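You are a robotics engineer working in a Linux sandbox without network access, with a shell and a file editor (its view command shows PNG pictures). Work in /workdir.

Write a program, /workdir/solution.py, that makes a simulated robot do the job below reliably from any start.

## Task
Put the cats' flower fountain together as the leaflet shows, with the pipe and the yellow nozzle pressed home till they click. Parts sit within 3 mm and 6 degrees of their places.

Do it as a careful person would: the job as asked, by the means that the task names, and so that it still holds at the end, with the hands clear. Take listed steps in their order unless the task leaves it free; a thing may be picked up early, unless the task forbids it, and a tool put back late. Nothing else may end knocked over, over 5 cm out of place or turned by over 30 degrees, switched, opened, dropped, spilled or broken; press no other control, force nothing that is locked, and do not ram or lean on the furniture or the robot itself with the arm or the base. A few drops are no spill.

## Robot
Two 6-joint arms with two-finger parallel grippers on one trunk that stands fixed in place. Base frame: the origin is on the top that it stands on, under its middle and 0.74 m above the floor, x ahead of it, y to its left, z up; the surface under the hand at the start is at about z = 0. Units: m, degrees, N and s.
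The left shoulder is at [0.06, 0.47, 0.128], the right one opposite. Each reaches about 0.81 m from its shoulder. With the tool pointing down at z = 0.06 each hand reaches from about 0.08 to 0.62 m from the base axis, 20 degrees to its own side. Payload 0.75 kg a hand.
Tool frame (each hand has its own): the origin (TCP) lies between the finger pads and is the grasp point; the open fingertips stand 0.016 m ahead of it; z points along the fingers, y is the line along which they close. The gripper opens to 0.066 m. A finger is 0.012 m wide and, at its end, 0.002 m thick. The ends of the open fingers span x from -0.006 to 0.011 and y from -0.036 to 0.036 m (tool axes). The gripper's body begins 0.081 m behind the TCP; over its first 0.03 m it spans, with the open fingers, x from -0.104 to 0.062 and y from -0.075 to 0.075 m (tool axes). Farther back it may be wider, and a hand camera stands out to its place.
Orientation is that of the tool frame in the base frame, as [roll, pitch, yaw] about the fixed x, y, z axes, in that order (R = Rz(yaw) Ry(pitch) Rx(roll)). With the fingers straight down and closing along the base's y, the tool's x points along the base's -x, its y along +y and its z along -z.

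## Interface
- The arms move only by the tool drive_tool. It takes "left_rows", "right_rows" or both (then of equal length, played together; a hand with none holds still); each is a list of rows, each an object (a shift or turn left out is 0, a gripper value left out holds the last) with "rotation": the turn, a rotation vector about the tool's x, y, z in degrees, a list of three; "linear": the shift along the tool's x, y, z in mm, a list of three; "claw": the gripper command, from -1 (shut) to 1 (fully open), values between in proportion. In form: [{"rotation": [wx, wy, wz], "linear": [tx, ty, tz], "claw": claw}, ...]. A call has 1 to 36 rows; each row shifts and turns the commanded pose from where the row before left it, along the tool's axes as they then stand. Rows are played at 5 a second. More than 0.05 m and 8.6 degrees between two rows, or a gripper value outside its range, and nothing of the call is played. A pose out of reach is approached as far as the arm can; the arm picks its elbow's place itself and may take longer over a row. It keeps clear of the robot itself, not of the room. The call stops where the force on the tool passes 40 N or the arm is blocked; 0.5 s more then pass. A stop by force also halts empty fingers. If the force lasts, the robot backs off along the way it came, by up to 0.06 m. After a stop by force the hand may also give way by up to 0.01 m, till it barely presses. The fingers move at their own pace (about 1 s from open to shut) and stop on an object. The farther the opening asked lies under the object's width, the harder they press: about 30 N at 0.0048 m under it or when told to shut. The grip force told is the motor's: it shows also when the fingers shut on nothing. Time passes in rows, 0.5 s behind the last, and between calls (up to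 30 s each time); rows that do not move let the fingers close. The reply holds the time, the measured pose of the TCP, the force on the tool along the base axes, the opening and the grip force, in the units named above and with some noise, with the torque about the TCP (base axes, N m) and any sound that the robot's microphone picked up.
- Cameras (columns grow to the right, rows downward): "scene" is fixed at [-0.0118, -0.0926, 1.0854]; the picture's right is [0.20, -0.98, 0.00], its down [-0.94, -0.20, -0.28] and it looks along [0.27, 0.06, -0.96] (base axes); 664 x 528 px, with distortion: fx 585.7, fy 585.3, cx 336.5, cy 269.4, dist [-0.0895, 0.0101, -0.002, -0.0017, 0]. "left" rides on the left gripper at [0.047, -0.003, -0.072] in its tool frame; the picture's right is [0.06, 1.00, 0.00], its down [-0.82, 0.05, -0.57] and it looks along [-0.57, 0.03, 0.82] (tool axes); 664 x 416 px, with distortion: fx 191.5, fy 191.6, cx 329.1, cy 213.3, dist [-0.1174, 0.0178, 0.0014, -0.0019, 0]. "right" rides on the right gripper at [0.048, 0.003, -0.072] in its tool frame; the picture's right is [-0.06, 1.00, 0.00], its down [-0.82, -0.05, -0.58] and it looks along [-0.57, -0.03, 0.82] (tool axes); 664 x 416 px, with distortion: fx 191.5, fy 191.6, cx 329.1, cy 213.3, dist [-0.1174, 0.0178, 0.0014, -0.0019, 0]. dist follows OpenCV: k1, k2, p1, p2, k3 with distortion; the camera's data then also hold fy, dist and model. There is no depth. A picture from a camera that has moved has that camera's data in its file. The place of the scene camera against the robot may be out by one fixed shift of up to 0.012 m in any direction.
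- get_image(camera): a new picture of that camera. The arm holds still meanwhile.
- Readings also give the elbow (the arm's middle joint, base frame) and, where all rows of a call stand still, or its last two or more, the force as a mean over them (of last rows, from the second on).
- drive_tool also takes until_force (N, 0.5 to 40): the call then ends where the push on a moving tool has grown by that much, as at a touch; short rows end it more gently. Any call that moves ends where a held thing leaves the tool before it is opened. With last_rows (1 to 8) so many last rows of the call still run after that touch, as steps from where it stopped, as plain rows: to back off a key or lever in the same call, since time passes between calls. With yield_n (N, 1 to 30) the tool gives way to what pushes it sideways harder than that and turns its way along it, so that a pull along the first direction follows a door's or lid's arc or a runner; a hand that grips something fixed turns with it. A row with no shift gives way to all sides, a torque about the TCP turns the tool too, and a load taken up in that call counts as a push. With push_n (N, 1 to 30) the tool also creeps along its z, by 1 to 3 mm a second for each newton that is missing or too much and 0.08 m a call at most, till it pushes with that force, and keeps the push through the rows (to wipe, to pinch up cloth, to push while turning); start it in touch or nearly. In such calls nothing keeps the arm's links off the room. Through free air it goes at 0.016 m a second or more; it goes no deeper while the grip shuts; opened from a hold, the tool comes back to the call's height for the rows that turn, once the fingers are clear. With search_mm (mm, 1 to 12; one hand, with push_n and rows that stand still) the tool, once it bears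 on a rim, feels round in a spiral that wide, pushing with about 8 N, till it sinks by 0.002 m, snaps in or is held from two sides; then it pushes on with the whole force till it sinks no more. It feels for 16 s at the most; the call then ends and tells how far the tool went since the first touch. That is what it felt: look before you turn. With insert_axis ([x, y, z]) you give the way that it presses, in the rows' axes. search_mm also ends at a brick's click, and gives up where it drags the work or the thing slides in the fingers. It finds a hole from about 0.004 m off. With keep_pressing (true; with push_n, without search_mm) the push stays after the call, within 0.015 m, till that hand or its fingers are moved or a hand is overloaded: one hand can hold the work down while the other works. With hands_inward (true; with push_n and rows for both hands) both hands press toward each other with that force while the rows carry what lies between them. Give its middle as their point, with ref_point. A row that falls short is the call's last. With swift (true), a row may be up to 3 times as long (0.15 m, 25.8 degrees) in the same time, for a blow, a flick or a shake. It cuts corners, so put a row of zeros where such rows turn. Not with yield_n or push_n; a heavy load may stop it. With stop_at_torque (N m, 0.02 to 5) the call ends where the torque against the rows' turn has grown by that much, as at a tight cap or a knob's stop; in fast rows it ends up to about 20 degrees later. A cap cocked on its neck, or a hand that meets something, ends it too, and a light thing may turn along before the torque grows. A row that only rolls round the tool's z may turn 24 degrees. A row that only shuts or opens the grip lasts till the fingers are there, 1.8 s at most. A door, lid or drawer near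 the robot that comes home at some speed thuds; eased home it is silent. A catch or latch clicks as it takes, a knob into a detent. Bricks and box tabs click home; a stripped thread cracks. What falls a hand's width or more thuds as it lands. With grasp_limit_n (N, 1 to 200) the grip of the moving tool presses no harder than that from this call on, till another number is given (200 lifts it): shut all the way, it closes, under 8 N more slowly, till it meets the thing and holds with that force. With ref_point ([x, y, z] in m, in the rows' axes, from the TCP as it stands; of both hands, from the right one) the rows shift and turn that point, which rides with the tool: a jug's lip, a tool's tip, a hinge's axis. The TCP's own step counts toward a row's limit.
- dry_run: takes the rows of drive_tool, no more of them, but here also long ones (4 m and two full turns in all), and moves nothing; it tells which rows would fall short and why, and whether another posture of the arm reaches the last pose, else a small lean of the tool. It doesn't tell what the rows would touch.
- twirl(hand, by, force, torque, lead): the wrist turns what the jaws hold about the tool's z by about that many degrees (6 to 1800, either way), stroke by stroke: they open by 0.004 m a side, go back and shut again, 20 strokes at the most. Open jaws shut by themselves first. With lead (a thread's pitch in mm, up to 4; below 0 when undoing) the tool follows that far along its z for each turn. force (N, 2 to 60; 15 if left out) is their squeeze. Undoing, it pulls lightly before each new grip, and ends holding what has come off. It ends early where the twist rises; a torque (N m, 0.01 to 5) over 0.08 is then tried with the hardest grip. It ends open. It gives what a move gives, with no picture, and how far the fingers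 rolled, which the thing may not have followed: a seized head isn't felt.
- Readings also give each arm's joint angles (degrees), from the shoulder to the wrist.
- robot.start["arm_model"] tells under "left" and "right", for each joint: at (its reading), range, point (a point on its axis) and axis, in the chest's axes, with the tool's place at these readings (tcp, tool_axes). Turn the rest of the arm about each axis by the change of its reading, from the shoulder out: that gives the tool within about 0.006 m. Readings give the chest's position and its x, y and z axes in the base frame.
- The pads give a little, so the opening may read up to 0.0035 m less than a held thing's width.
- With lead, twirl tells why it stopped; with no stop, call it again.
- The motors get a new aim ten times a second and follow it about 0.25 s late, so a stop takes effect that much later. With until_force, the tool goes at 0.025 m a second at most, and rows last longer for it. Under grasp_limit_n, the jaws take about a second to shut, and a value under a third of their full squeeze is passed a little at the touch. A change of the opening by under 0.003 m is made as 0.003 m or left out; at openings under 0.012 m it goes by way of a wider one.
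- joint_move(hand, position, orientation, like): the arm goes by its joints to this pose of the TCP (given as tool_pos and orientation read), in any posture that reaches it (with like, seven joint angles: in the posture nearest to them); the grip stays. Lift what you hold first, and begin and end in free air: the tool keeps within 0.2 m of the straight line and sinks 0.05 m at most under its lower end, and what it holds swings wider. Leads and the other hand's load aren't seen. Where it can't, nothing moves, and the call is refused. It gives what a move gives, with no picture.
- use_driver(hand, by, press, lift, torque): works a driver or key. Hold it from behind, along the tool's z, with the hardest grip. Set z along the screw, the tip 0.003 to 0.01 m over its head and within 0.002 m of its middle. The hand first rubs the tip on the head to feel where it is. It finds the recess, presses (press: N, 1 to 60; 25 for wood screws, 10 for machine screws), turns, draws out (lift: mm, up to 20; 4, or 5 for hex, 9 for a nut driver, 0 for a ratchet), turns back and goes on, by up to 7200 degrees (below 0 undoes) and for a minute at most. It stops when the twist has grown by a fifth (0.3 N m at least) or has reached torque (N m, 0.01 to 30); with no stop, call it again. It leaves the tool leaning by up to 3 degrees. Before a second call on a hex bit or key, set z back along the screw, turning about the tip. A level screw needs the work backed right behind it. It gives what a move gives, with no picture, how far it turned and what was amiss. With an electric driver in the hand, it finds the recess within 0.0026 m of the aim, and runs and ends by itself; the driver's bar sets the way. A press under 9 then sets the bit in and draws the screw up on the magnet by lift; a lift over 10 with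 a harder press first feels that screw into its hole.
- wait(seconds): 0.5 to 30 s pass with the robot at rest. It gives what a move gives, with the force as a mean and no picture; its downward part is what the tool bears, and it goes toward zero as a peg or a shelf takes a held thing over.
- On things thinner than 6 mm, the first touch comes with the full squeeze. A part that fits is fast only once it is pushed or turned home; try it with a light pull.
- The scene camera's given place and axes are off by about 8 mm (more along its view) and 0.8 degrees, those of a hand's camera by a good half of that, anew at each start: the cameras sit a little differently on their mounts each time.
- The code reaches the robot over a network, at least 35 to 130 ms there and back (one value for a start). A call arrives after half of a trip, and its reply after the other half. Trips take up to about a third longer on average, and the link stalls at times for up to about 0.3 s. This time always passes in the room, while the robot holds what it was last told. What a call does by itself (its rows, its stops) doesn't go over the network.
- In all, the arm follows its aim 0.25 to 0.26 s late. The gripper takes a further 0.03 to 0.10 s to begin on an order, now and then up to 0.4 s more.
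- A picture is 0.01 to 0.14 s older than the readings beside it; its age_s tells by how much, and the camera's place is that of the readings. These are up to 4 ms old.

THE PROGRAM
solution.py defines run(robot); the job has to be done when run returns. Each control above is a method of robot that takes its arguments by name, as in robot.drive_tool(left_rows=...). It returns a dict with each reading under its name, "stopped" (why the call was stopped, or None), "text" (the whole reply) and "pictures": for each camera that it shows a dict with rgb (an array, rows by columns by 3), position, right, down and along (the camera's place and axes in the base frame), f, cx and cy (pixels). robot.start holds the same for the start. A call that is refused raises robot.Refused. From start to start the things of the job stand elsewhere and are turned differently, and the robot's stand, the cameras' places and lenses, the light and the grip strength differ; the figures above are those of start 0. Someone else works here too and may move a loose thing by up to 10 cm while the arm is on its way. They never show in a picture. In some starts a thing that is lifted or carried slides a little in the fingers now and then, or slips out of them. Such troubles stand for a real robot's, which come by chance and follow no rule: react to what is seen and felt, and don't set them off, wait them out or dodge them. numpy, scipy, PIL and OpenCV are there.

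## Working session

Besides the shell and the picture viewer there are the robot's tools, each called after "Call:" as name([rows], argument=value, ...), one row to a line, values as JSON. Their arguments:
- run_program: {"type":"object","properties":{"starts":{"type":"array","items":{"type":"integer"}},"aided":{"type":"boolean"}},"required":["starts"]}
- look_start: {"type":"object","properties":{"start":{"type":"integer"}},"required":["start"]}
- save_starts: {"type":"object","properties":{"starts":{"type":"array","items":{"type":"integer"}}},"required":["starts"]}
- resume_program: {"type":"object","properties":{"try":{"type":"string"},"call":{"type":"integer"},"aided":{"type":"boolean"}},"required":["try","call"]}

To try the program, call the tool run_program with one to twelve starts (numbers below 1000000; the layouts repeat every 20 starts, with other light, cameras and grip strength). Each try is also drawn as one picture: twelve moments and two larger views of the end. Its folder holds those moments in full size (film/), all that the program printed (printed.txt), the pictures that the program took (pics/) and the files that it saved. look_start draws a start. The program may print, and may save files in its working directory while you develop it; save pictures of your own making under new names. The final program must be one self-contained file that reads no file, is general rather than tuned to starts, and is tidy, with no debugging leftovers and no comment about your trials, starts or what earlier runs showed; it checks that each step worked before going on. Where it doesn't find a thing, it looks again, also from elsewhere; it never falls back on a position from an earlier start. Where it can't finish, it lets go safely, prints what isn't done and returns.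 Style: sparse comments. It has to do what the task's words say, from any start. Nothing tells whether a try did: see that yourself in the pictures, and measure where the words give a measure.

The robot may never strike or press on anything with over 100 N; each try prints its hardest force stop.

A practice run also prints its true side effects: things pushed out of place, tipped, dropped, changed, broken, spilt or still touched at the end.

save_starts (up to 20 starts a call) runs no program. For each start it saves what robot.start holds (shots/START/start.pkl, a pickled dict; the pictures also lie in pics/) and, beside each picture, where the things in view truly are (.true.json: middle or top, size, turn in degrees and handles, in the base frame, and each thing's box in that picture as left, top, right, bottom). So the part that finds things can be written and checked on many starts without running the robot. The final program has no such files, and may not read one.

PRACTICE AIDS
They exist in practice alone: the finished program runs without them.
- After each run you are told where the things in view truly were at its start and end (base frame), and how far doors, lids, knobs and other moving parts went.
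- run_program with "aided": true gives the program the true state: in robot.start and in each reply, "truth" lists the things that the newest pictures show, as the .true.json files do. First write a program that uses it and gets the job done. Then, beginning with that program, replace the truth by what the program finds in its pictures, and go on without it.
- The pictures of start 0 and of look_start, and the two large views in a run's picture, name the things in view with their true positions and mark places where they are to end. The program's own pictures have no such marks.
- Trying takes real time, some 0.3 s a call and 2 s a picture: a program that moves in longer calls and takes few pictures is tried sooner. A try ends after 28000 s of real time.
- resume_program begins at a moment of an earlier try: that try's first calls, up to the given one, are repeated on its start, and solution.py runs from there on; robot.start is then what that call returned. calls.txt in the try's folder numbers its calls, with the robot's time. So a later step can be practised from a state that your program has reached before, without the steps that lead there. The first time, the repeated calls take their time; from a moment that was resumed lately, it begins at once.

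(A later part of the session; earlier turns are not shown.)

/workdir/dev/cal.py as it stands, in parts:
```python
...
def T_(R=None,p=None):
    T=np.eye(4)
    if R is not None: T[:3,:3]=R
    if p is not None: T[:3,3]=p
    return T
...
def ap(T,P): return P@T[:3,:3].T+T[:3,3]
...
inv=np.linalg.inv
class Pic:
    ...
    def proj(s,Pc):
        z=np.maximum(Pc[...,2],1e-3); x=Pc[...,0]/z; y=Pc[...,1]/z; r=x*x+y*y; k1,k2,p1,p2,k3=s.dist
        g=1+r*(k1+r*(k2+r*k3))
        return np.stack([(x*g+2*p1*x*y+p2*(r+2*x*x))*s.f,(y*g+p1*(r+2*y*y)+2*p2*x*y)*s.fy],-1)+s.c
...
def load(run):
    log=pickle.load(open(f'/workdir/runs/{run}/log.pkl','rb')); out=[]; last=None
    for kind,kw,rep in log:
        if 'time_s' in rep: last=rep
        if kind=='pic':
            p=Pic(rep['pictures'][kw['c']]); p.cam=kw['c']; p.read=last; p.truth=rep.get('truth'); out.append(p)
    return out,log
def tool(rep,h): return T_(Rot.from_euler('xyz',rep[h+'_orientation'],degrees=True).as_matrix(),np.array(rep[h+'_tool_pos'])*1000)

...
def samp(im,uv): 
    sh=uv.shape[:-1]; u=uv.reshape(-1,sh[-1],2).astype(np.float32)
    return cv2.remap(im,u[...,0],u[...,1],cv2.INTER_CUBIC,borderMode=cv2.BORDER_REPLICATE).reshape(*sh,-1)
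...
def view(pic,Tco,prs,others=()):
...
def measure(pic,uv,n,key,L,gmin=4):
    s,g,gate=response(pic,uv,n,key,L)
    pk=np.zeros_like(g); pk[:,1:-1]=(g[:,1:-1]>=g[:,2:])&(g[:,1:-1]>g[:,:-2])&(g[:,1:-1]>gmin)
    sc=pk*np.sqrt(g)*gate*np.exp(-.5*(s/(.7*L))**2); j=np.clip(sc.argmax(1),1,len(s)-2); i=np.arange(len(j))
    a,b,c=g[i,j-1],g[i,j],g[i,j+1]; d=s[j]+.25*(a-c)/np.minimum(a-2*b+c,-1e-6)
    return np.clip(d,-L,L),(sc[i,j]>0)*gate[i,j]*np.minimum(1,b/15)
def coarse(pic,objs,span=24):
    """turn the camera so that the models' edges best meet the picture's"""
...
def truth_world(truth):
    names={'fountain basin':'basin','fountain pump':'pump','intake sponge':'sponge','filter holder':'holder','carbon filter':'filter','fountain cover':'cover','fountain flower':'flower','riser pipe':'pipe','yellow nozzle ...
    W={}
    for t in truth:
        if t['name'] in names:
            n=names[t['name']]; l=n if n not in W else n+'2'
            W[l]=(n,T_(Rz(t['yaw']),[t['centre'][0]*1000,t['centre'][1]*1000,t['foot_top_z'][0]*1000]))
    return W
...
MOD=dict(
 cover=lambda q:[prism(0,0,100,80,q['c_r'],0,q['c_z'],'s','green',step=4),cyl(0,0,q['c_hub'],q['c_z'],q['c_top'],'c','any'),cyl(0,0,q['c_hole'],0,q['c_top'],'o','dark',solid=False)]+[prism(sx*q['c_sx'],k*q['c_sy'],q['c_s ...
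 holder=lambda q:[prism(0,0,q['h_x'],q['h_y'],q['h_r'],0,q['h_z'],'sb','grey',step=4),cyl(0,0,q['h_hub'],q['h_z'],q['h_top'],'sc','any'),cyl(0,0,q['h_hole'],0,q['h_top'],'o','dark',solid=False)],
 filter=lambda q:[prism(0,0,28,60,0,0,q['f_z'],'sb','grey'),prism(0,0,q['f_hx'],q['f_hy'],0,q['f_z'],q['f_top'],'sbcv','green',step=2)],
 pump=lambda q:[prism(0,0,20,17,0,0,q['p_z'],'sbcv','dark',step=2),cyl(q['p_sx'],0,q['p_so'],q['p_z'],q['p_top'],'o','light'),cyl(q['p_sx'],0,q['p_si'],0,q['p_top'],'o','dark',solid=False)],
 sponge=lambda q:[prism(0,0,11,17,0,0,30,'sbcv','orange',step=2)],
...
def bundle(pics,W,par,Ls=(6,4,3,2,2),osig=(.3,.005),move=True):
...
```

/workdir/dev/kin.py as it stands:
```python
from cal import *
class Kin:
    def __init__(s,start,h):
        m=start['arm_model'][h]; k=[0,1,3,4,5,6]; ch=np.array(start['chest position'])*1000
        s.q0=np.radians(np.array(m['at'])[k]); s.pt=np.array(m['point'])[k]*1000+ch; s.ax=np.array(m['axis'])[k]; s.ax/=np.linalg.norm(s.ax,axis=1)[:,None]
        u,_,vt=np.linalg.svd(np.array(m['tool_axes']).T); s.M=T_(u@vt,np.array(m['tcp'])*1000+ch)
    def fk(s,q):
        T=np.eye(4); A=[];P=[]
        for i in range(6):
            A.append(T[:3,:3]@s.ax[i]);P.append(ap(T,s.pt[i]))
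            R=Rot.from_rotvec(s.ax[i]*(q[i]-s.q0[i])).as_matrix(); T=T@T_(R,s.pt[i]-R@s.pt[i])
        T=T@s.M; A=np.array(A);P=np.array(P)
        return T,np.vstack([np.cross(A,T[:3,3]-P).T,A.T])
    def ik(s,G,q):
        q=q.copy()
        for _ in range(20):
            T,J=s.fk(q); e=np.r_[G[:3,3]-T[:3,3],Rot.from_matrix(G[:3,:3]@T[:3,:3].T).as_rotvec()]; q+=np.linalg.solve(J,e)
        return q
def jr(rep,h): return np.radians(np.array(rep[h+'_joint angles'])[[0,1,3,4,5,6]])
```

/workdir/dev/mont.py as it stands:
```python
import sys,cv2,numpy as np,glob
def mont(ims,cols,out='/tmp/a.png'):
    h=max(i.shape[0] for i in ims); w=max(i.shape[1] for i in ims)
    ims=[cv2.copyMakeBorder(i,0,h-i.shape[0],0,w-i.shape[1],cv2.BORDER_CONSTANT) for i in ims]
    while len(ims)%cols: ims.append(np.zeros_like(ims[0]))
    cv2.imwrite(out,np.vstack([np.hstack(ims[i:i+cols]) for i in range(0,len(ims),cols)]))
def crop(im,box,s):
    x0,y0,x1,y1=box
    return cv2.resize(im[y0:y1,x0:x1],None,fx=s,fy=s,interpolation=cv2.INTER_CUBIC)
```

```bash
cd /workdir/dev && cat > c5.py <<'EOF'
from kin import *
import sys
np.set_printoptions(precision=2,suppress=True,linewidth=220,floatmode='fixed',sign=' ')
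def skew(v): return np.array([[0,-v[2],v[1]],[v[2],0,-v[0]],[-v[1],v[0],0]])
for run in ('007_start1','007_start10'):
    am,ch,out=pickle.load(open(f'cams_{run}.pkl','rb')); pics,log=load(run)
    for h in ('left','right'):
        K=Kin({'arm_model':am,'chest position':ch},h)
        # play state per picture
        st=[];s=np.zeros(6);qp=None;last=None
        for kind,kw,rep in log:
            if 'time_s' in rep:
                q=K.ik(tool(rep,h),jr(rep,h)); last=rep
                if qp is not None: s=np.clip(s+np.degrees(q-qp)/.15,-1,1)
                qp=q
            if kind=='pic' and kw['c']==h and last[h+'_width']>.06: st.append(s.copy())
        D=[o for o in out if o[0]==h]; Y=[];B={k:[] for k in ('joint','base','mount','sag','play')}
        keep=[]
        for (c,q,Tt,T0,T,H,qual),s in zip(D,st):
            if qual[0]<.55: continue
            E=T@inv(T0); p=Tt[:3,3]; Y.append(np.r_[ap(E,p)-p,Rot.from_matrix(E[:3,:3]).as_rotvec()*150]); J=K.fk(q)[1]*np.array([1,1,1,150,150,150])[:,None]*np.pi/180
            B['joint'].append(J); d=np.pi/180
            B['base'].append(np.block([[np.eye(3),-skew(p-K.pt[1])*d],[np.zeros((3,3)),np.eye(3)*150*d]]))
            R=Tt[:3,:3]; B['mount'].append(np.block([[R,-skew(p-T0[:3,3])@R*d],[np.zeros((3,3)),R*150*d]]))
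            B['sag'].append(J*(J[2]/d/400)); B['play'].append(J*s)
        Y=np.array(Y); B={k:np.array(v) for k,v in B.items()}; sg=dict(joint=[2]*6,base=[4,4,4,.5,.5,.5],mount=[4,4,4,.5,.5,.5],sag=[.5]*6,play=[.2]*6)
        print(run,h,len(Y))
        for use in (['joint','mount'],['joint','mount','base'],['joint','mount','base','sag'],['joint','mount','base','sag','play']):
            A=np.concatenate([B[k] for k in use],2).reshape(-1,6*len(use)); S=np.concatenate([sg[k] for k in use])
            x=np.linalg.solve(A.T@A/.09+np.diag(1/S**2),A.T@Y.ravel()/.09); r=Y-(A@x).reshape(-1,6)
            print('  ',len(use),'rms',r.std(0),'max',abs(r).max(0))
        for i,k in enumerate(use): print('     ',k,x[6*i:6*i+6])
EOF
python3 c5.py
```

```text
007_start1 left 32
   2 rms [ 0.46  0.41  0.38  0.38  0.34  0.16] max [ 0.95  2.02  1.29  0.85  0.84  0.39]
   3 rms [ 0.34  0.24  0.34  0.24  0.30  0.18] max [ 0.91  0.44  1.03  0.60  0.66  0.52]
   4 rms [ 0.30  0.22  0.31  0.20  0.28  0.17] max [ 0.49  0.42  0.91  0.48  0.78  0.50]
   5 rms [ 0.30  0.22  0.30  0.19  0.28  0.17] max [ 0.57  0.42  0.78  0.48  0.77  0.45]
      joint [ 0.68 -0.38 -0.34 -2.15  0.19 -0.58]
      mount [-0.58  3.04  5.51 -0.52  0.29  0.01]
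      base [ 2.64 -0.82  4.51 -0.05 -0.10 -0.04]
      sag [ 0.00 -0.53 -1.02 -0.12  0.17  0.00]
      play [ 0.01  0.01 -0.01  0.00  0.01  0.00]
007_start1 right 32
   2 rms [ 1.47  2.10  0.82  0.49  0.46  0.39] max [ 7.97  5.79  1.93  1.46  1.03  1.78]
   3 rms [ 1.38  0.48  0.35  0.27  0.30  0.33] max [ 7.29  1.39  1.74  0.92  0.61  1.29]
   4 rms [ 0.91  0.43  0.17  0.25  0.49  0.37] max [ 4.58  1.40  0.38  0.70  2.15  1.39]
   5 rms [ 0.88  0.44  0.22  0.25  0.48  0.38] max [ 4.34  1.39  0.55  0.71  2.05  1.43]
      joint [-0.57 -0.79 -2.51  1.79 -2.16  1.61]
      mount [-0.33  1.87 10.59 -0.51  0.26  0.14]
      base [-6.97 -2.02 18.22  0.35  0.69 -0.04]
      sag [ 0.00 -0.58 -3.62  2.10 -1.95  0.00]
      play [-0.04  0.03  0.03 -0.01  0.00 -0.00]
007_start10 left 32
   2 rms [ 0.83  0.84  1.73  0.87  0.43  0.23] max [ 2.45  2.71  8.34  3.13  1.27  0.44]
   3 rms [ 0.59  0.63  1.58  0.84  0.42  0.29] max [ 1.83  2.84  7.70  3.35  1.19  1.23]
   4 rms [ 0.56  0.63  1.56  0.81  0.40  0.37] max [ 1.84  2.84  7.67  3.43  1.26  1.72]
   5 rms [ 0.55  0.57  1.46  0.76  0.42  0.34] max [ 1.74  2.46  7.00  3.06  1.06  1.48]
      joint [ 1.03 -0.12 -2.08 -4.23  1.99  0.58]
      mount [-4.57 -1.21  0.43  0.30 -0.42 -0.00]
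      base [ 2.05 -2.95 -1.30 -0.01  0.26 -0.06]
      sag [ 0.00 -0.46 -1.65 -0.90 -0.72  0.00]
      play [ 0.02  0.04 -0.05  0.00  0.07 -0.01]
007_start10 right 32
   2 rms [ 0.72  0.50  0.33  0.31  0.31  0.22] max [ 1.28  1.79  0.70  0.77  1.00  0.61]
   3 rms [ 0.28  0.28  0.24  0.19  0.24  0.25] max [ 0.67  0.92  0.53  0.52  0.51  0.65]
   4 rms [ 0.28  0.28  0.23  0.19  0.24  0.24] max [ 0.67  0.92  0.51  0.53  0.50  0.62]
   5 rms [ 0.27  0.27  0.21  0.20  0.25  0.24] max [ 0.65  0.86  0.55  0.54  0.54  0.62]
      joint [-0.56  0.16 -0.49  1.22  0.28 -4.13]
      mount [-3.39 -2.18 -1.15 -0.20  0.22 -0.23]
      base [-0.61 -1.80  0.57 -0.02  0.36 -0.03]
      sag [ 0.00  0.18 -0.28 -0.10 -0.12 -0.00]
      play [-0.01 -0.01  0.01 -0.02  0.01 -0.00]
```

```bash
cd /workdir/dev && python3 -c "
from kin import *
pics,log=load('007_start10')
S=[p for p in pics if p.cam=='left'][14:19]
print([p.read['left_width'] for p in S])
ims=[]
for p in (S[4],S[1],S[2]):
    im=(255*(p.rgb[...,::-1]/255.)**.55).astype(np.uint8); ims.append(im)
a=crop(ims[0],(200,150,440,260),5.5); 
for x in range(200,440,10): cv2.putText(a,str(x),(int((x-200+.5)*5.5)-10,12),0,.35,(255,0,0)); cv2.line(a,(int((x-200+.5)*5.5),14),(int((x-200+.5)*5.5),22),(255,0,0))
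for y in range(160,260,10): cv2.putText(a,str(y),(0,int((y-150+.5)*5.5)+4),0,.35,(255,0,0))
cv2.imwrite('/tmp/a.png',np.vstack([cv2.copyMakeBorder(a,0,0,0,8,0),np.hstack(ims[1:])[120:]]))
"; ls ../runs/007_start10/film
```

```text
[0.043, 0.023, 0.0039, 0.0, 0.066]
00_0s.png
01_11s.png
02_22s.png
03_38s.png
04_50s.png
05_70s.png
06_81s.png
07_100s.png
08_112s.png
09_134s.png
10_153s.png
11_171s.png
```

View /tmp/a.png

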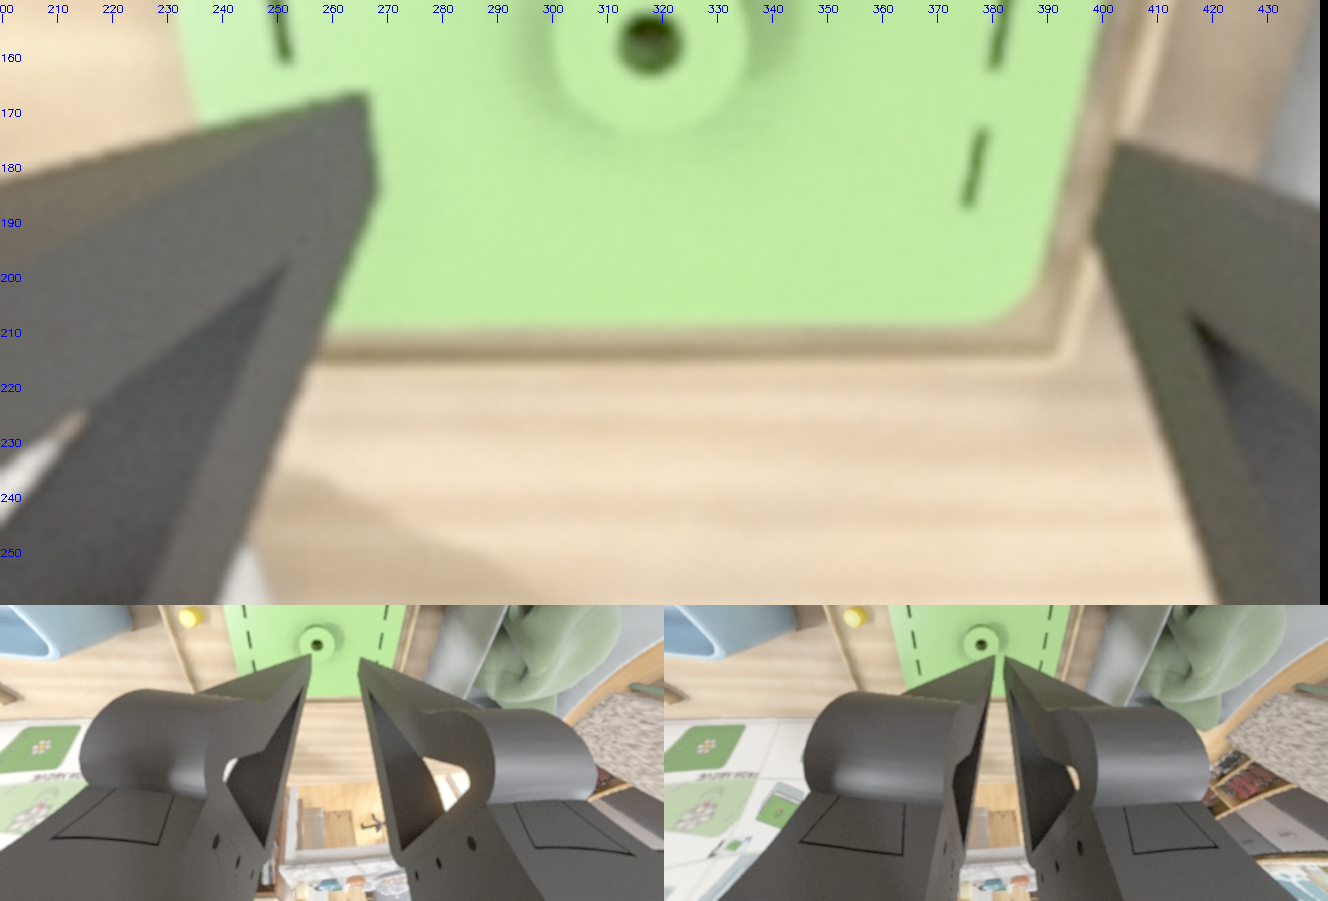

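View /workdir/runs/007_start10/film.png

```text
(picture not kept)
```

```bash
cd /workdir/dev && cat > c6.py <<'EOF'
from kin import *
np.set_printoptions(precision=2,suppress=True,linewidth=220,floatmode='fixed',sign=' ')
cams=[]
for run,pri in (('007_start1',{'left':[-.58,3.04,3],'right':[-.33,1.87,0]}),('007_start10',{'left':[-4.57,-1.21,1],'right':[-3.39,-2.18,0]})):
    pics,log=load(run)
    for h in ('left','right'):
        A=[p for p in pics if p.cam==h]; S=[A[i] for i in (14,15,16,18,0,2,20,22)]
        M=inv(tool(S[3].read,h))@S[3].T0; cams.append((S,M,np.array(pri[h],float)))
def fedges(g,w):
    xa,xb,xc,xd,yd,th,y0=g; P=[];T=[];N=[]
    for s in (1,-1):
        y=s*(w/2+y0)
        for a,b,t,n in (([xa,y,16],[xb,y,16],np.linspace(.2,.8,5),[0,-s,0]),([xb,y,16],[xc,y,-40],np.linspace(.08,.7,14),[0,-s,0]),([xa,y+s*th,16],[xd,y+s*yd,-40],np.linspace(.05,.45,14),[1,0,1])):
            a=np.array(a,float);b=np.array(b,float); P.append(a+t[:,None]*(b-a)); T.append(np.tile((b-a)/np.linalg.norm(b-a),(len(t),1))); N.append(np.tile(n,(len(t),1)))
    return np.vstack(P),np.vstack(T),np.vstack(N)
x=np.r_[7.2,-2.2,-9,12,30,2,0,np.concatenate([np.r_[c[2],0,0,0] for c in cams])]
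def mount(x,i): v=x[7+6*i:][:6]; M=cams[i][1]; return T_(Rot.from_rotvec(np.radians(v[3:])).as_matrix()@M[:3,:3],M[:3,3]+v[:3])
for L in (16,12,8,6,4,3,2,2):
    obs=[]
    for i,(S,M,pr) in enumerate(cams):
        Tc=inv(mount(x,i))
        for p in S:
            w=p.read[p.cam+'_width']*1000; P,T,N=fedges(x[:7],w); uv=p.proj(ap(Tc,P)); t=p.proj(ap(Tc,P+.1*T))-uv; n=np.column_stack([t[:,1],-t[:,0]]); n/=np.linalg.norm(n,axis=1)[:,None]
            n*=np.sign(((p.proj(ap(Tc,P+.1*N))-uv)*n).sum(1))[:,None]; d,ww=measure(p,uv,n,np.array(['dark']*len(uv)),L); obs.append((i,p,w,uv+d[:,None]*n,n,ww*(w>10 or L<5)))
    def res(x):
        r=np.concatenate([ww*((p.proj(ap(inv(mount(x,i)),fedges(x[:7],w)[0]))-u)*n).sum(1) for i,p,w,u,n,ww in obs]); s=max(.3,L/5); res.n=len(r)
        return np.r_[np.sign(r)*s*np.sqrt(np.log1p((r/s)**2)),np.concatenate([(x[7+6*i:][:6]-np.r_[c[2],0,0,0])/[.3,.3,4,.3,.3,.3] for i,c in enumerate(cams)]),(x[5]-2)/.05]
    sol=least_squares(res,x); x=sol.x
print(x[:7],np.median(abs(sol.fun[:res.n]))); print(x[7:].reshape(-1,6))
for i in range(4): print(mount(x,i)[:3,3])
ims=[]
for i,k in ((0,3),(2,1),(3,3),(1,0)):
    p=cams[i][0][k]; im=cv2.resize((255*(p.rgb[...,::-1]/255.)**.6).astype(np.uint8),None,fx=2,fy=2,interpolation=cv2.INTER_CUBIC)
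    for u in p.proj(ap(inv(mount(x,i)),fedges(x[:7],p.read[p.cam+'_width']*1000)[0])): cv2.circle(im,tuple((((u+.5)*2-.5)*16).astype(int)),14,(255,0,255),-1,cv2.LINE_AA,4)
    ims.append(im[300:620,340:1000])
mont(ims,2)
EOF
python3 c6.py
```

```text
[  7.90  -1.85 -11.56  20.14  23.56   1.99   0.27] 0.12389456008704466
[[-0.55  3.06  3.04 -0.40  0.18  0.06]
 [-0.25  1.45 -3.57 -0.29  0.13  0.24]
 [-4.58 -1.07 -0.02  0.38 -0.36  0.05]
 [-3.49 -2.53 -0.66 -0.13  0.01  0.22]]
[ 48.10  -0.42 -67.99]
[ 47.45   5.51 -75.07]
[ 43.96  -4.52 -70.83]
[ 44.27   1.67 -72.09]
```

View /tmp/a.png

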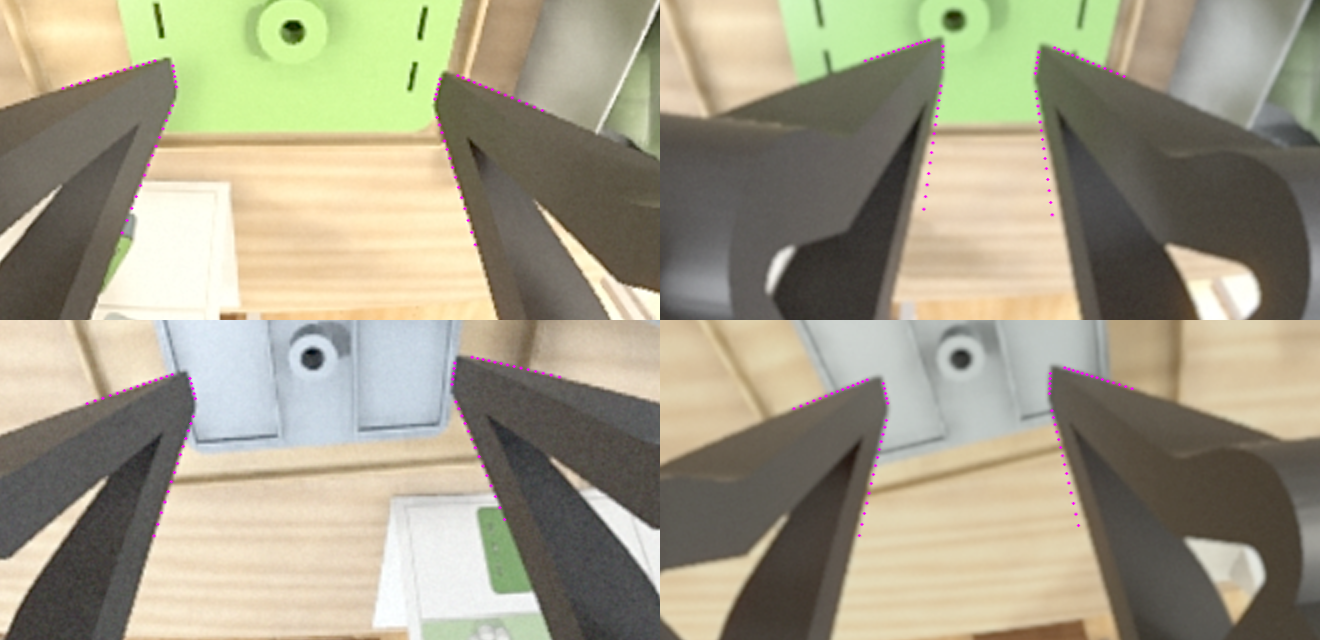

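```bash
cd /workdir/dev && python3 - <<'EOF'
s=open('c6.py').read()
s=s.replace("xa,xb,xc,xd,yd,th,y0=g;","xa,xb,xc,xd,yd,yc,y0=g; th=2;").replace("[xc,y,-40]","[xc,y+s*yc,-40]").replace("7.2,-2.2,-9,12,30,2,0","7.9,-1.85,-9,20,23.5,3,.27").replace(",(x[5]-2)/.05]","]")
open('c6.py','w').write(s)
EOF
python3 c6.py; python3 - <<'EOF'
import cv2,sys,glob
sys.path.insert(0,'/workdir/dev')
from mont import *
a=cv2.imread('/tmp/a.png')
b=cv2.imread('/workdir/shots/2/pics/000_scene.png'); c=cv2.imread('/workdir/shots/14/pics/000_scene.png'); d=cv2.imread('/workdir/shots/13/pics/000_scene.png')
cv2.imwrite('/tmp/a.png',np.vstack([a[:320],np.hstack([crop(b,(255,30,395,215),3.15)[:560,:440],cv2.resize(c,(440,350)).repeat(1,0).tolist() and cv2.copyMakeBorder(cv2.resize(c,(440,350)),0,210,0,0,0),cv2.copyMakeBorder(cv2.resize(d,(440,350)),0,210,0,0,0)])]))
EOF
```

```text
[  8.20  -1.60 -21.85  19.72  25.73   5.72   0.04] 0.10139673796082832
[[-0.44  2.93  3.56 -0.47  0.15  0.04]
 [-0.28  1.58 -2.98 -0.25  0.16  0.23]
 [-4.61 -1.51  0.71  0.16 -0.37  0.03]
 [-3.55 -2.40  0.04 -0.07  0.03  0.22]]
[ 48.21  -0.55 -67.46]
[ 47.42   5.64 -74.48]
[ 43.94  -4.96 -70.10]
[ 44.21   1.80 -71.38]
```

View /tmp/a.png

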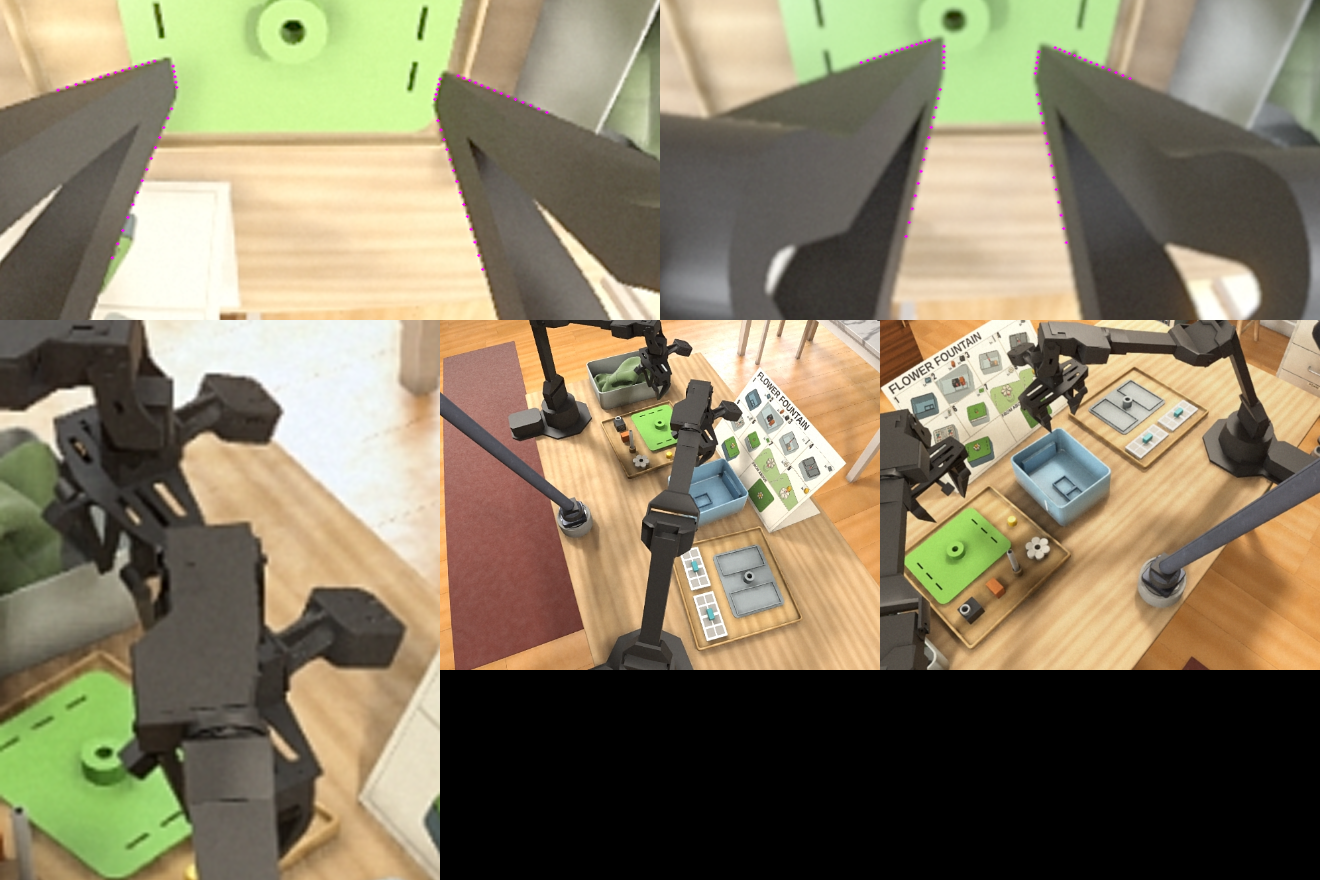

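```bash
cd /workdir/dev
cat > c7.py <<'EOF'
from kin import *
import json,warnings; warnings.simplefilter('ignore')
np.set_printoptions(precision=2,suppress=True,linewidth=220,floatmode='fixed',sign=' ')
par=pickle.load(open('par2.pkl','rb'))
PT=dict(basin=[[x,y,3] for x in(-50,-30) for y in(-30,0,30)],cover=[[x,y,10] for x in(-50,50) for y in(-50,0,50)],holder=[[x,y,4] for x in(-56,56) for y in(-30,0,30)],filter=[[0,y,24] for y in(-5,0,5)],
 pump=[[12,y,30] for y in(-8,0,8)],sponge=[[0,y,30] for y in(-8,0,8)],flower=[[19*np.cos(a),19*np.sin(a),17] for a in np.arange(6)*np.pi/3],nozzle=[[0,0,16]],pipe=[[0,0,z] for z in(50,60,70)])
R={}
for i in range(20):
    d=pickle.load(open(f'../shots/{i}/start.pkl','rb')); tr={}
    for c in ('scene','left','right'):
        for t in json.load(open(f'../shots/{i}/pics/000_{c}.true.json'))['things']: tr[t['name'],tuple(t['centre'])]=t
    W=truth_world(tr.values())
    for c in ('scene','left','right'):
        p=Pic(d['pictures'][c]); p.cam=c; p.objs=list(W)
        try:
            coarse(p,[(W[l][1],MOD[W[l][0]](par)) for l in W]); bundle([p],W,par,(8,5,3,2),move=False)
        except Exception as e: continue
        for l in W:
            P,uv,n,key,ok,eye=view(p,inv(p.T)@W[l][1],MOD[W[l][0]](par))
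            if ok.mean()<.4: continue
            dd,w=measure(p,uv[ok],n[ok],key[ok],2); q=((abs(dd)<.8)&(w>.3)).mean()
            if q<.55: continue
            u=p.proj(ap(inv(p.T)@W[l][1],np.array(PT[W[l][0]],float)))
            if u.min()<0 or u[:,0].max()>660: continue
            R.setdefault(W[l][0],[]).append((i,c,np.median(samp(p.im,u[None])[0],0)))
        X=np.array([[x,y,0] for x in range(200,500,20) for y in range(-500,400,20)],float); u=p.proj(ap(inv(p.T),X)); u=u[(u>0).all(1)&(u[:,0]<660)&(u[:,1]<(520 if c=='scene' else 170))]
        v=samp(p.im,u[None])[0]; v=v[(v[:,0]>v[:,1]*1.03)&(v[:,1]>v[:,2]*1.1)&(v[:,0]>90)]; R.setdefault('wood',[]).append((i,c,np.median(v,0)))
wood={(i,c):np.log(v+10) for i,c,v in R['wood']}
for k,v in R.items():
    L=np.log(np.array([a[2] for a in v])+10); f=lambda L:np.column_stack([L[:,0]-L[:,1],L[:,2]-L[:,1],L[:,1]]); A=f(L); B=f(L-np.array([wood[a[0],a[1]] for a in v]))
    print('%-7s'%k,len(v),'abs',*np.percentile(A,[3,50,97],axis=0).T,'rel',*np.percentile(B,[3,50,97],axis=0).T)
EOF
python3 c7.py
```

```text
pump    42 abs [-0.05  0.03  0.10] [-0.10 -0.03  0.04] [ 4.29  4.63  4.92] rel [-0.20 -0.17 -0.13] [ 0.26  0.29  0.32] [-0.75 -0.49 -0.19]
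sponge  45 abs [ 0.10  0.42  0.53] [-0.61 -0.52 -0.11] [ 4.73  5.05  5.26] rel [-0.09  0.23  0.31] [-0.27 -0.19  0.18] [-0.43 -0.07  0.08]
holder  28 abs [-0.06 -0.01  0.05] [-0.07 -0.01  0.03] [ 4.96  5.33  5.50] rel [-0.22 -0.21 -0.18] [ 0.27  0.30  0.33] [-0.02  0.18  0.28]
filter  72 abs [-0.58 -0.44 -0.24] [-0.05  0.01  0.05] [ 5.21  5.42  5.57] rel [-0.77 -0.64 -0.43] [ 0.30  0.33  0.36] [ 0.09  0.22  0.38]
cover   49 abs [-0.34 -0.28 -0.22] [-0.76 -0.68 -0.54] [ 5.25  5.46  5.57] rel [-0.51 -0.49 -0.41] [-0.43 -0.34 -0.23] [ 0.20  0.30  0.43]
flower  47 abs [-0.02  0.06  0.13] [-0.15 -0.09 -0.01] [ 4.81  5.22  5.58] rel [-0.23 -0.14 -0.09] [ 0.17  0.23  0.35] [-0.25  0.09  0.43]
pipe    49 abs [-0.05  0.06  0.16] [-0.21 -0.10 -0.00] [ 4.10  5.00  5.39] rel [-0.22 -0.14 -0.07] [ 0.15  0.22  0.31] [-0.90 -0.12  0.26]
nozzle  45 abs [ 0.00  0.06  0.25] [-1.23 -0.73 -0.49] [ 5.14  5.50  5.58] rel [-0.21 -0.12  0.04] [-0.93 -0.42 -0.14] [ 0.11  0.33  0.48]
wood    60 abs [ 0.13  0.19  0.24] [-0.37 -0.32 -0.27] [ 4.96  5.15  5.30] rel [ 0.00  0.00  0.00] [ 0.00  0.00  0.00] [ 0.00  0.00  0.00]
basin   8 abs [-0.20 -0.16 -0.09] [ 0.03  0.08  0.09] [ 5.03  5.28  5.41] rel [-0.37 -0.36 -0.30] [ 0.36  0.38  0.41] [-0.01  0.05  0.21]
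```

```bash
cd /workdir && ls -la . dev runs && cat dev/base0.py
```

```text
.:
total 36
drwxr-xr-x  7 agent agent 4096 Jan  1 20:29 .
drwxr-xr-x 22 root  root  4096 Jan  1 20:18 ..
drwxr-xr-x  2 agent agent 4096 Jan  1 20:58 dev
drwxr-xr-x  2 agent agent 4096 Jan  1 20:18 pics
drwxr-xr-x  9 agent agent 4096 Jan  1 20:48 runs
drwxr-xr-x 22 agent agent 4096 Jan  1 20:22 shots
-rw-r--r--  1 agent agent 4304 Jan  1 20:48 solution.py
drwxr-xr-x  3 agent agent 4096 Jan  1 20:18 start0

dev:
total 240
drwxr-xr-x 2 agent agent  4096 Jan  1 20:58 .
drwxr-xr-x 7 agent agent  4096 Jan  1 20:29 ..
-rw-r--r-- 1 agent agent  6013 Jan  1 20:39 T4.pkl
-rw-r--r-- 1 agent agent  6047 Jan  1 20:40 T4b.pkl
-rw-r--r-- 1 agent agent  3055 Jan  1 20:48 base0.py
-rw-r--r-- 1 agent agent   753 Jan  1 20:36 c1.py
-rw-r--r-- 1 agent agent  1571 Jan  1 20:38 c2.py
-rw-r--r-- 1 agent agent  1858 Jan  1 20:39 c3.py
-rw-r--r-- 1 agent agent  1143 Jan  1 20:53 c4.py
-rw-r--r-- 1 agent agent  2138 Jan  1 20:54 c5.py
-rw-r--r-- 1 agent agent  2589 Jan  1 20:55 c6.py
-rw-r--r-- 1 agent agent  2263 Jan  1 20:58 c7.py
-rw-r--r-- 1 agent agent 17384 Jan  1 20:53 cal.py
-rw-r--r-- 1 agent agent 60218 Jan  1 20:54 cams_007_start1.pkl
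-rw-r--r-- 1 agent agent 60218 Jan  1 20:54 cams_007_start10.pkl
-rw-r--r-- 1 agent agent  1157 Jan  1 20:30 e1.py
-rw-r--r-- 1 agent agent  1895 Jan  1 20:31 e2.py
-rw-r--r-- 1 agent agent   937 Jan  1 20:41 e3.py
-rw-r--r-- 1 agent agent  2530 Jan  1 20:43 e4.py
-rw-r--r-- 1 agent agent  1249 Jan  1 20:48 e5.py
-rw-r--r-- 1 agent agent  1029 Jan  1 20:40 kin.py
-rw-r--r-- 1 agent agent   505 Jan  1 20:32 mont.py
-rw-r--r-- 1 agent agent   992 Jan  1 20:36 par.pkl
-rw-r--r-- 1 agent agent  1409 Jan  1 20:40 par2.pkl
-rw-r--r-- 1 agent agent   905 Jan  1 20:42 plot.py

runs:
total 36
drwxr-xr-x 9 agent agent 4096 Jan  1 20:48 .
drwxr-xr-x 7 agent agent 4096 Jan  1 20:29 ..
drwxr-xr-x 4 agent agent 4096 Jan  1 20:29 002_start0
drwxr-xr-x 4 agent agent 4096 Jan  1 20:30 003_start0
drwxr-xr-x 4 agent agent 4096 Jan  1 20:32 004_start0
drwxr-xr-x 4 agent agent 4096 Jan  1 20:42 005_start0
drwxr-xr-x 4 agent agent 4096 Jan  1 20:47 006_start0
drwxr-xr-x 4 agent agent 4096 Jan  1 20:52 007_start1
drwxr-xr-x 4 agent agent 4096 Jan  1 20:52 007_start10
import numpy as np, pickle, cv2
from scipy.spatial.transform import Rotation as Rot
DOWN = np.diag([-1.0, 1.0, -1.0])
def Rz(a): return Rot.from_euler('z', a, degrees=True).as_matrix()
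def Ry(a): return Rot.from_euler('y', a, degrees=True).as_matrix()
def Rx(a): return Rot.from_euler('x', a, degrees=True).as_matrix()
class X:
    def __init__(s, robot):
        s.r = robot; s.last = robot.start; s.log = [('start', {}, {k: v for k, v in robot.start.items() if k != 'text'})]; s.n = 0; s.cmd = {h: s.pose(h) for h in ('left', 'right')}
    def keep(s, kind, rep, **kw):
        if 'time_s' in rep: s.last = rep
        s.log.append((kind, kw, {k: v for k, v in rep.items() if k != 'text'}))
        return rep
    def pose(s, h):
        return np.array(s.last[h + '_tool_pos'], float), Rot.from_euler('xyz', s.last[h + '_orientation'], degrees=True).as_matrix()
    def rows(s, p0, R0, p1, R1, step=0.03, turn=7.5):
        rv = Rot.from_matrix(R0.T @ R1).as_rotvec()
        n = int(max(1, np.ceil(np.linalg.norm(p1 - p0) / step), np.ceil(np.degrees(np.linalg.norm(rv)) / turn)))
        out = []
        for i in range(n):
            Ri = R0 @ Rot.from_rotvec(rv * i / n).as_matrix()
            out.append({'rotation': list(np.degrees(rv) / n), 'linear': list(Ri.T @ (p1 - p0) / n * 1000)})
        return out
    def go(s, h, p, R, **kw):
        p0, R0 = s.cmd[h]; p = np.array(p, float); s.cmd[h] = (p, R)
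        rep = s.keep('go', s.r.drive_tool(**{h + '_rows': s.rows(p0, R0, p, R)}, **kw), h=h, p=p, R=R)
        p1, R1 = s.pose(h)
        if not getattr(s,'quiet',0) or rep['stopped'] or np.linalg.norm(p1-p)>.015: print('go', h, np.round(p, 4), 'err', np.round((p1 - p) * 1000, 1), np.round(Rot.from_matrix(R1 @ R.T).as_rotvec(degrees=True), 1), rep['stopped'], 'F', rep[h + '_force'], 't', rep['time_s'])
        return rep
    def pic(s, c):
        return s.keep('pic', s.r.get_image(camera=c), c=c)
    def save(s):
        pickle.dump(s.log, open('log.pkl', 'wb'))
def T_(R,p):
    T=np.eye(4); T[:3,:3]=R; T[:3,3]=p; return T
class Kin:
    def __init__(s,start,h):
        m=start['arm_model'][h]; k=[0,1,3,4,5,6]; ch=np.array(start['chest position'])
        s.q0=np.radians(np.array(m['at'])[k]); s.pt=np.array(m['point'])[k]+ch; s.ax=np.array(m['axis'])[k]; s.ax/=np.linalg.norm(s.ax,axis=1)[:,None]
        u,_,vt=np.linalg.svd(np.array(m['tool_axes']).T); s.M=T_(u@vt,np.array(m['tcp'])+ch)
    def fk(s,q):
        T=np.eye(4); A=[];P=[]
        for i in range(6):
            A.append(T[:3,:3]@s.ax[i]);P.append(T[:3,:3]@s.pt[i]+T[:3,3])
            R=Rot.from_rotvec(s.ax[i]*(q[i]-s.q0[i])).as_matrix(); T=T@T_(R,s.pt[i]-R@s.pt[i])
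        T=T@s.M; A=np.array(A);P=np.array(P)
        return T,np.vstack([np.cross(A,T[:3,3]-P).T,A.T])
    def ik(s,G,q):
        q=q.copy()
        for _ in range(20):
            T,J=s.fk(q); e=np.r_[G[:3,3]-T[:3,3],Rot.from_matrix(G[:3,:3]@T[:3,:3].T).as_rotvec()]; q+=np.linalg.solve(J,e)
        return q
def jr(rep,h): return np.radians(np.array(rep[h+'_joint angles'])[[0,1,3,4,5,6]])
```

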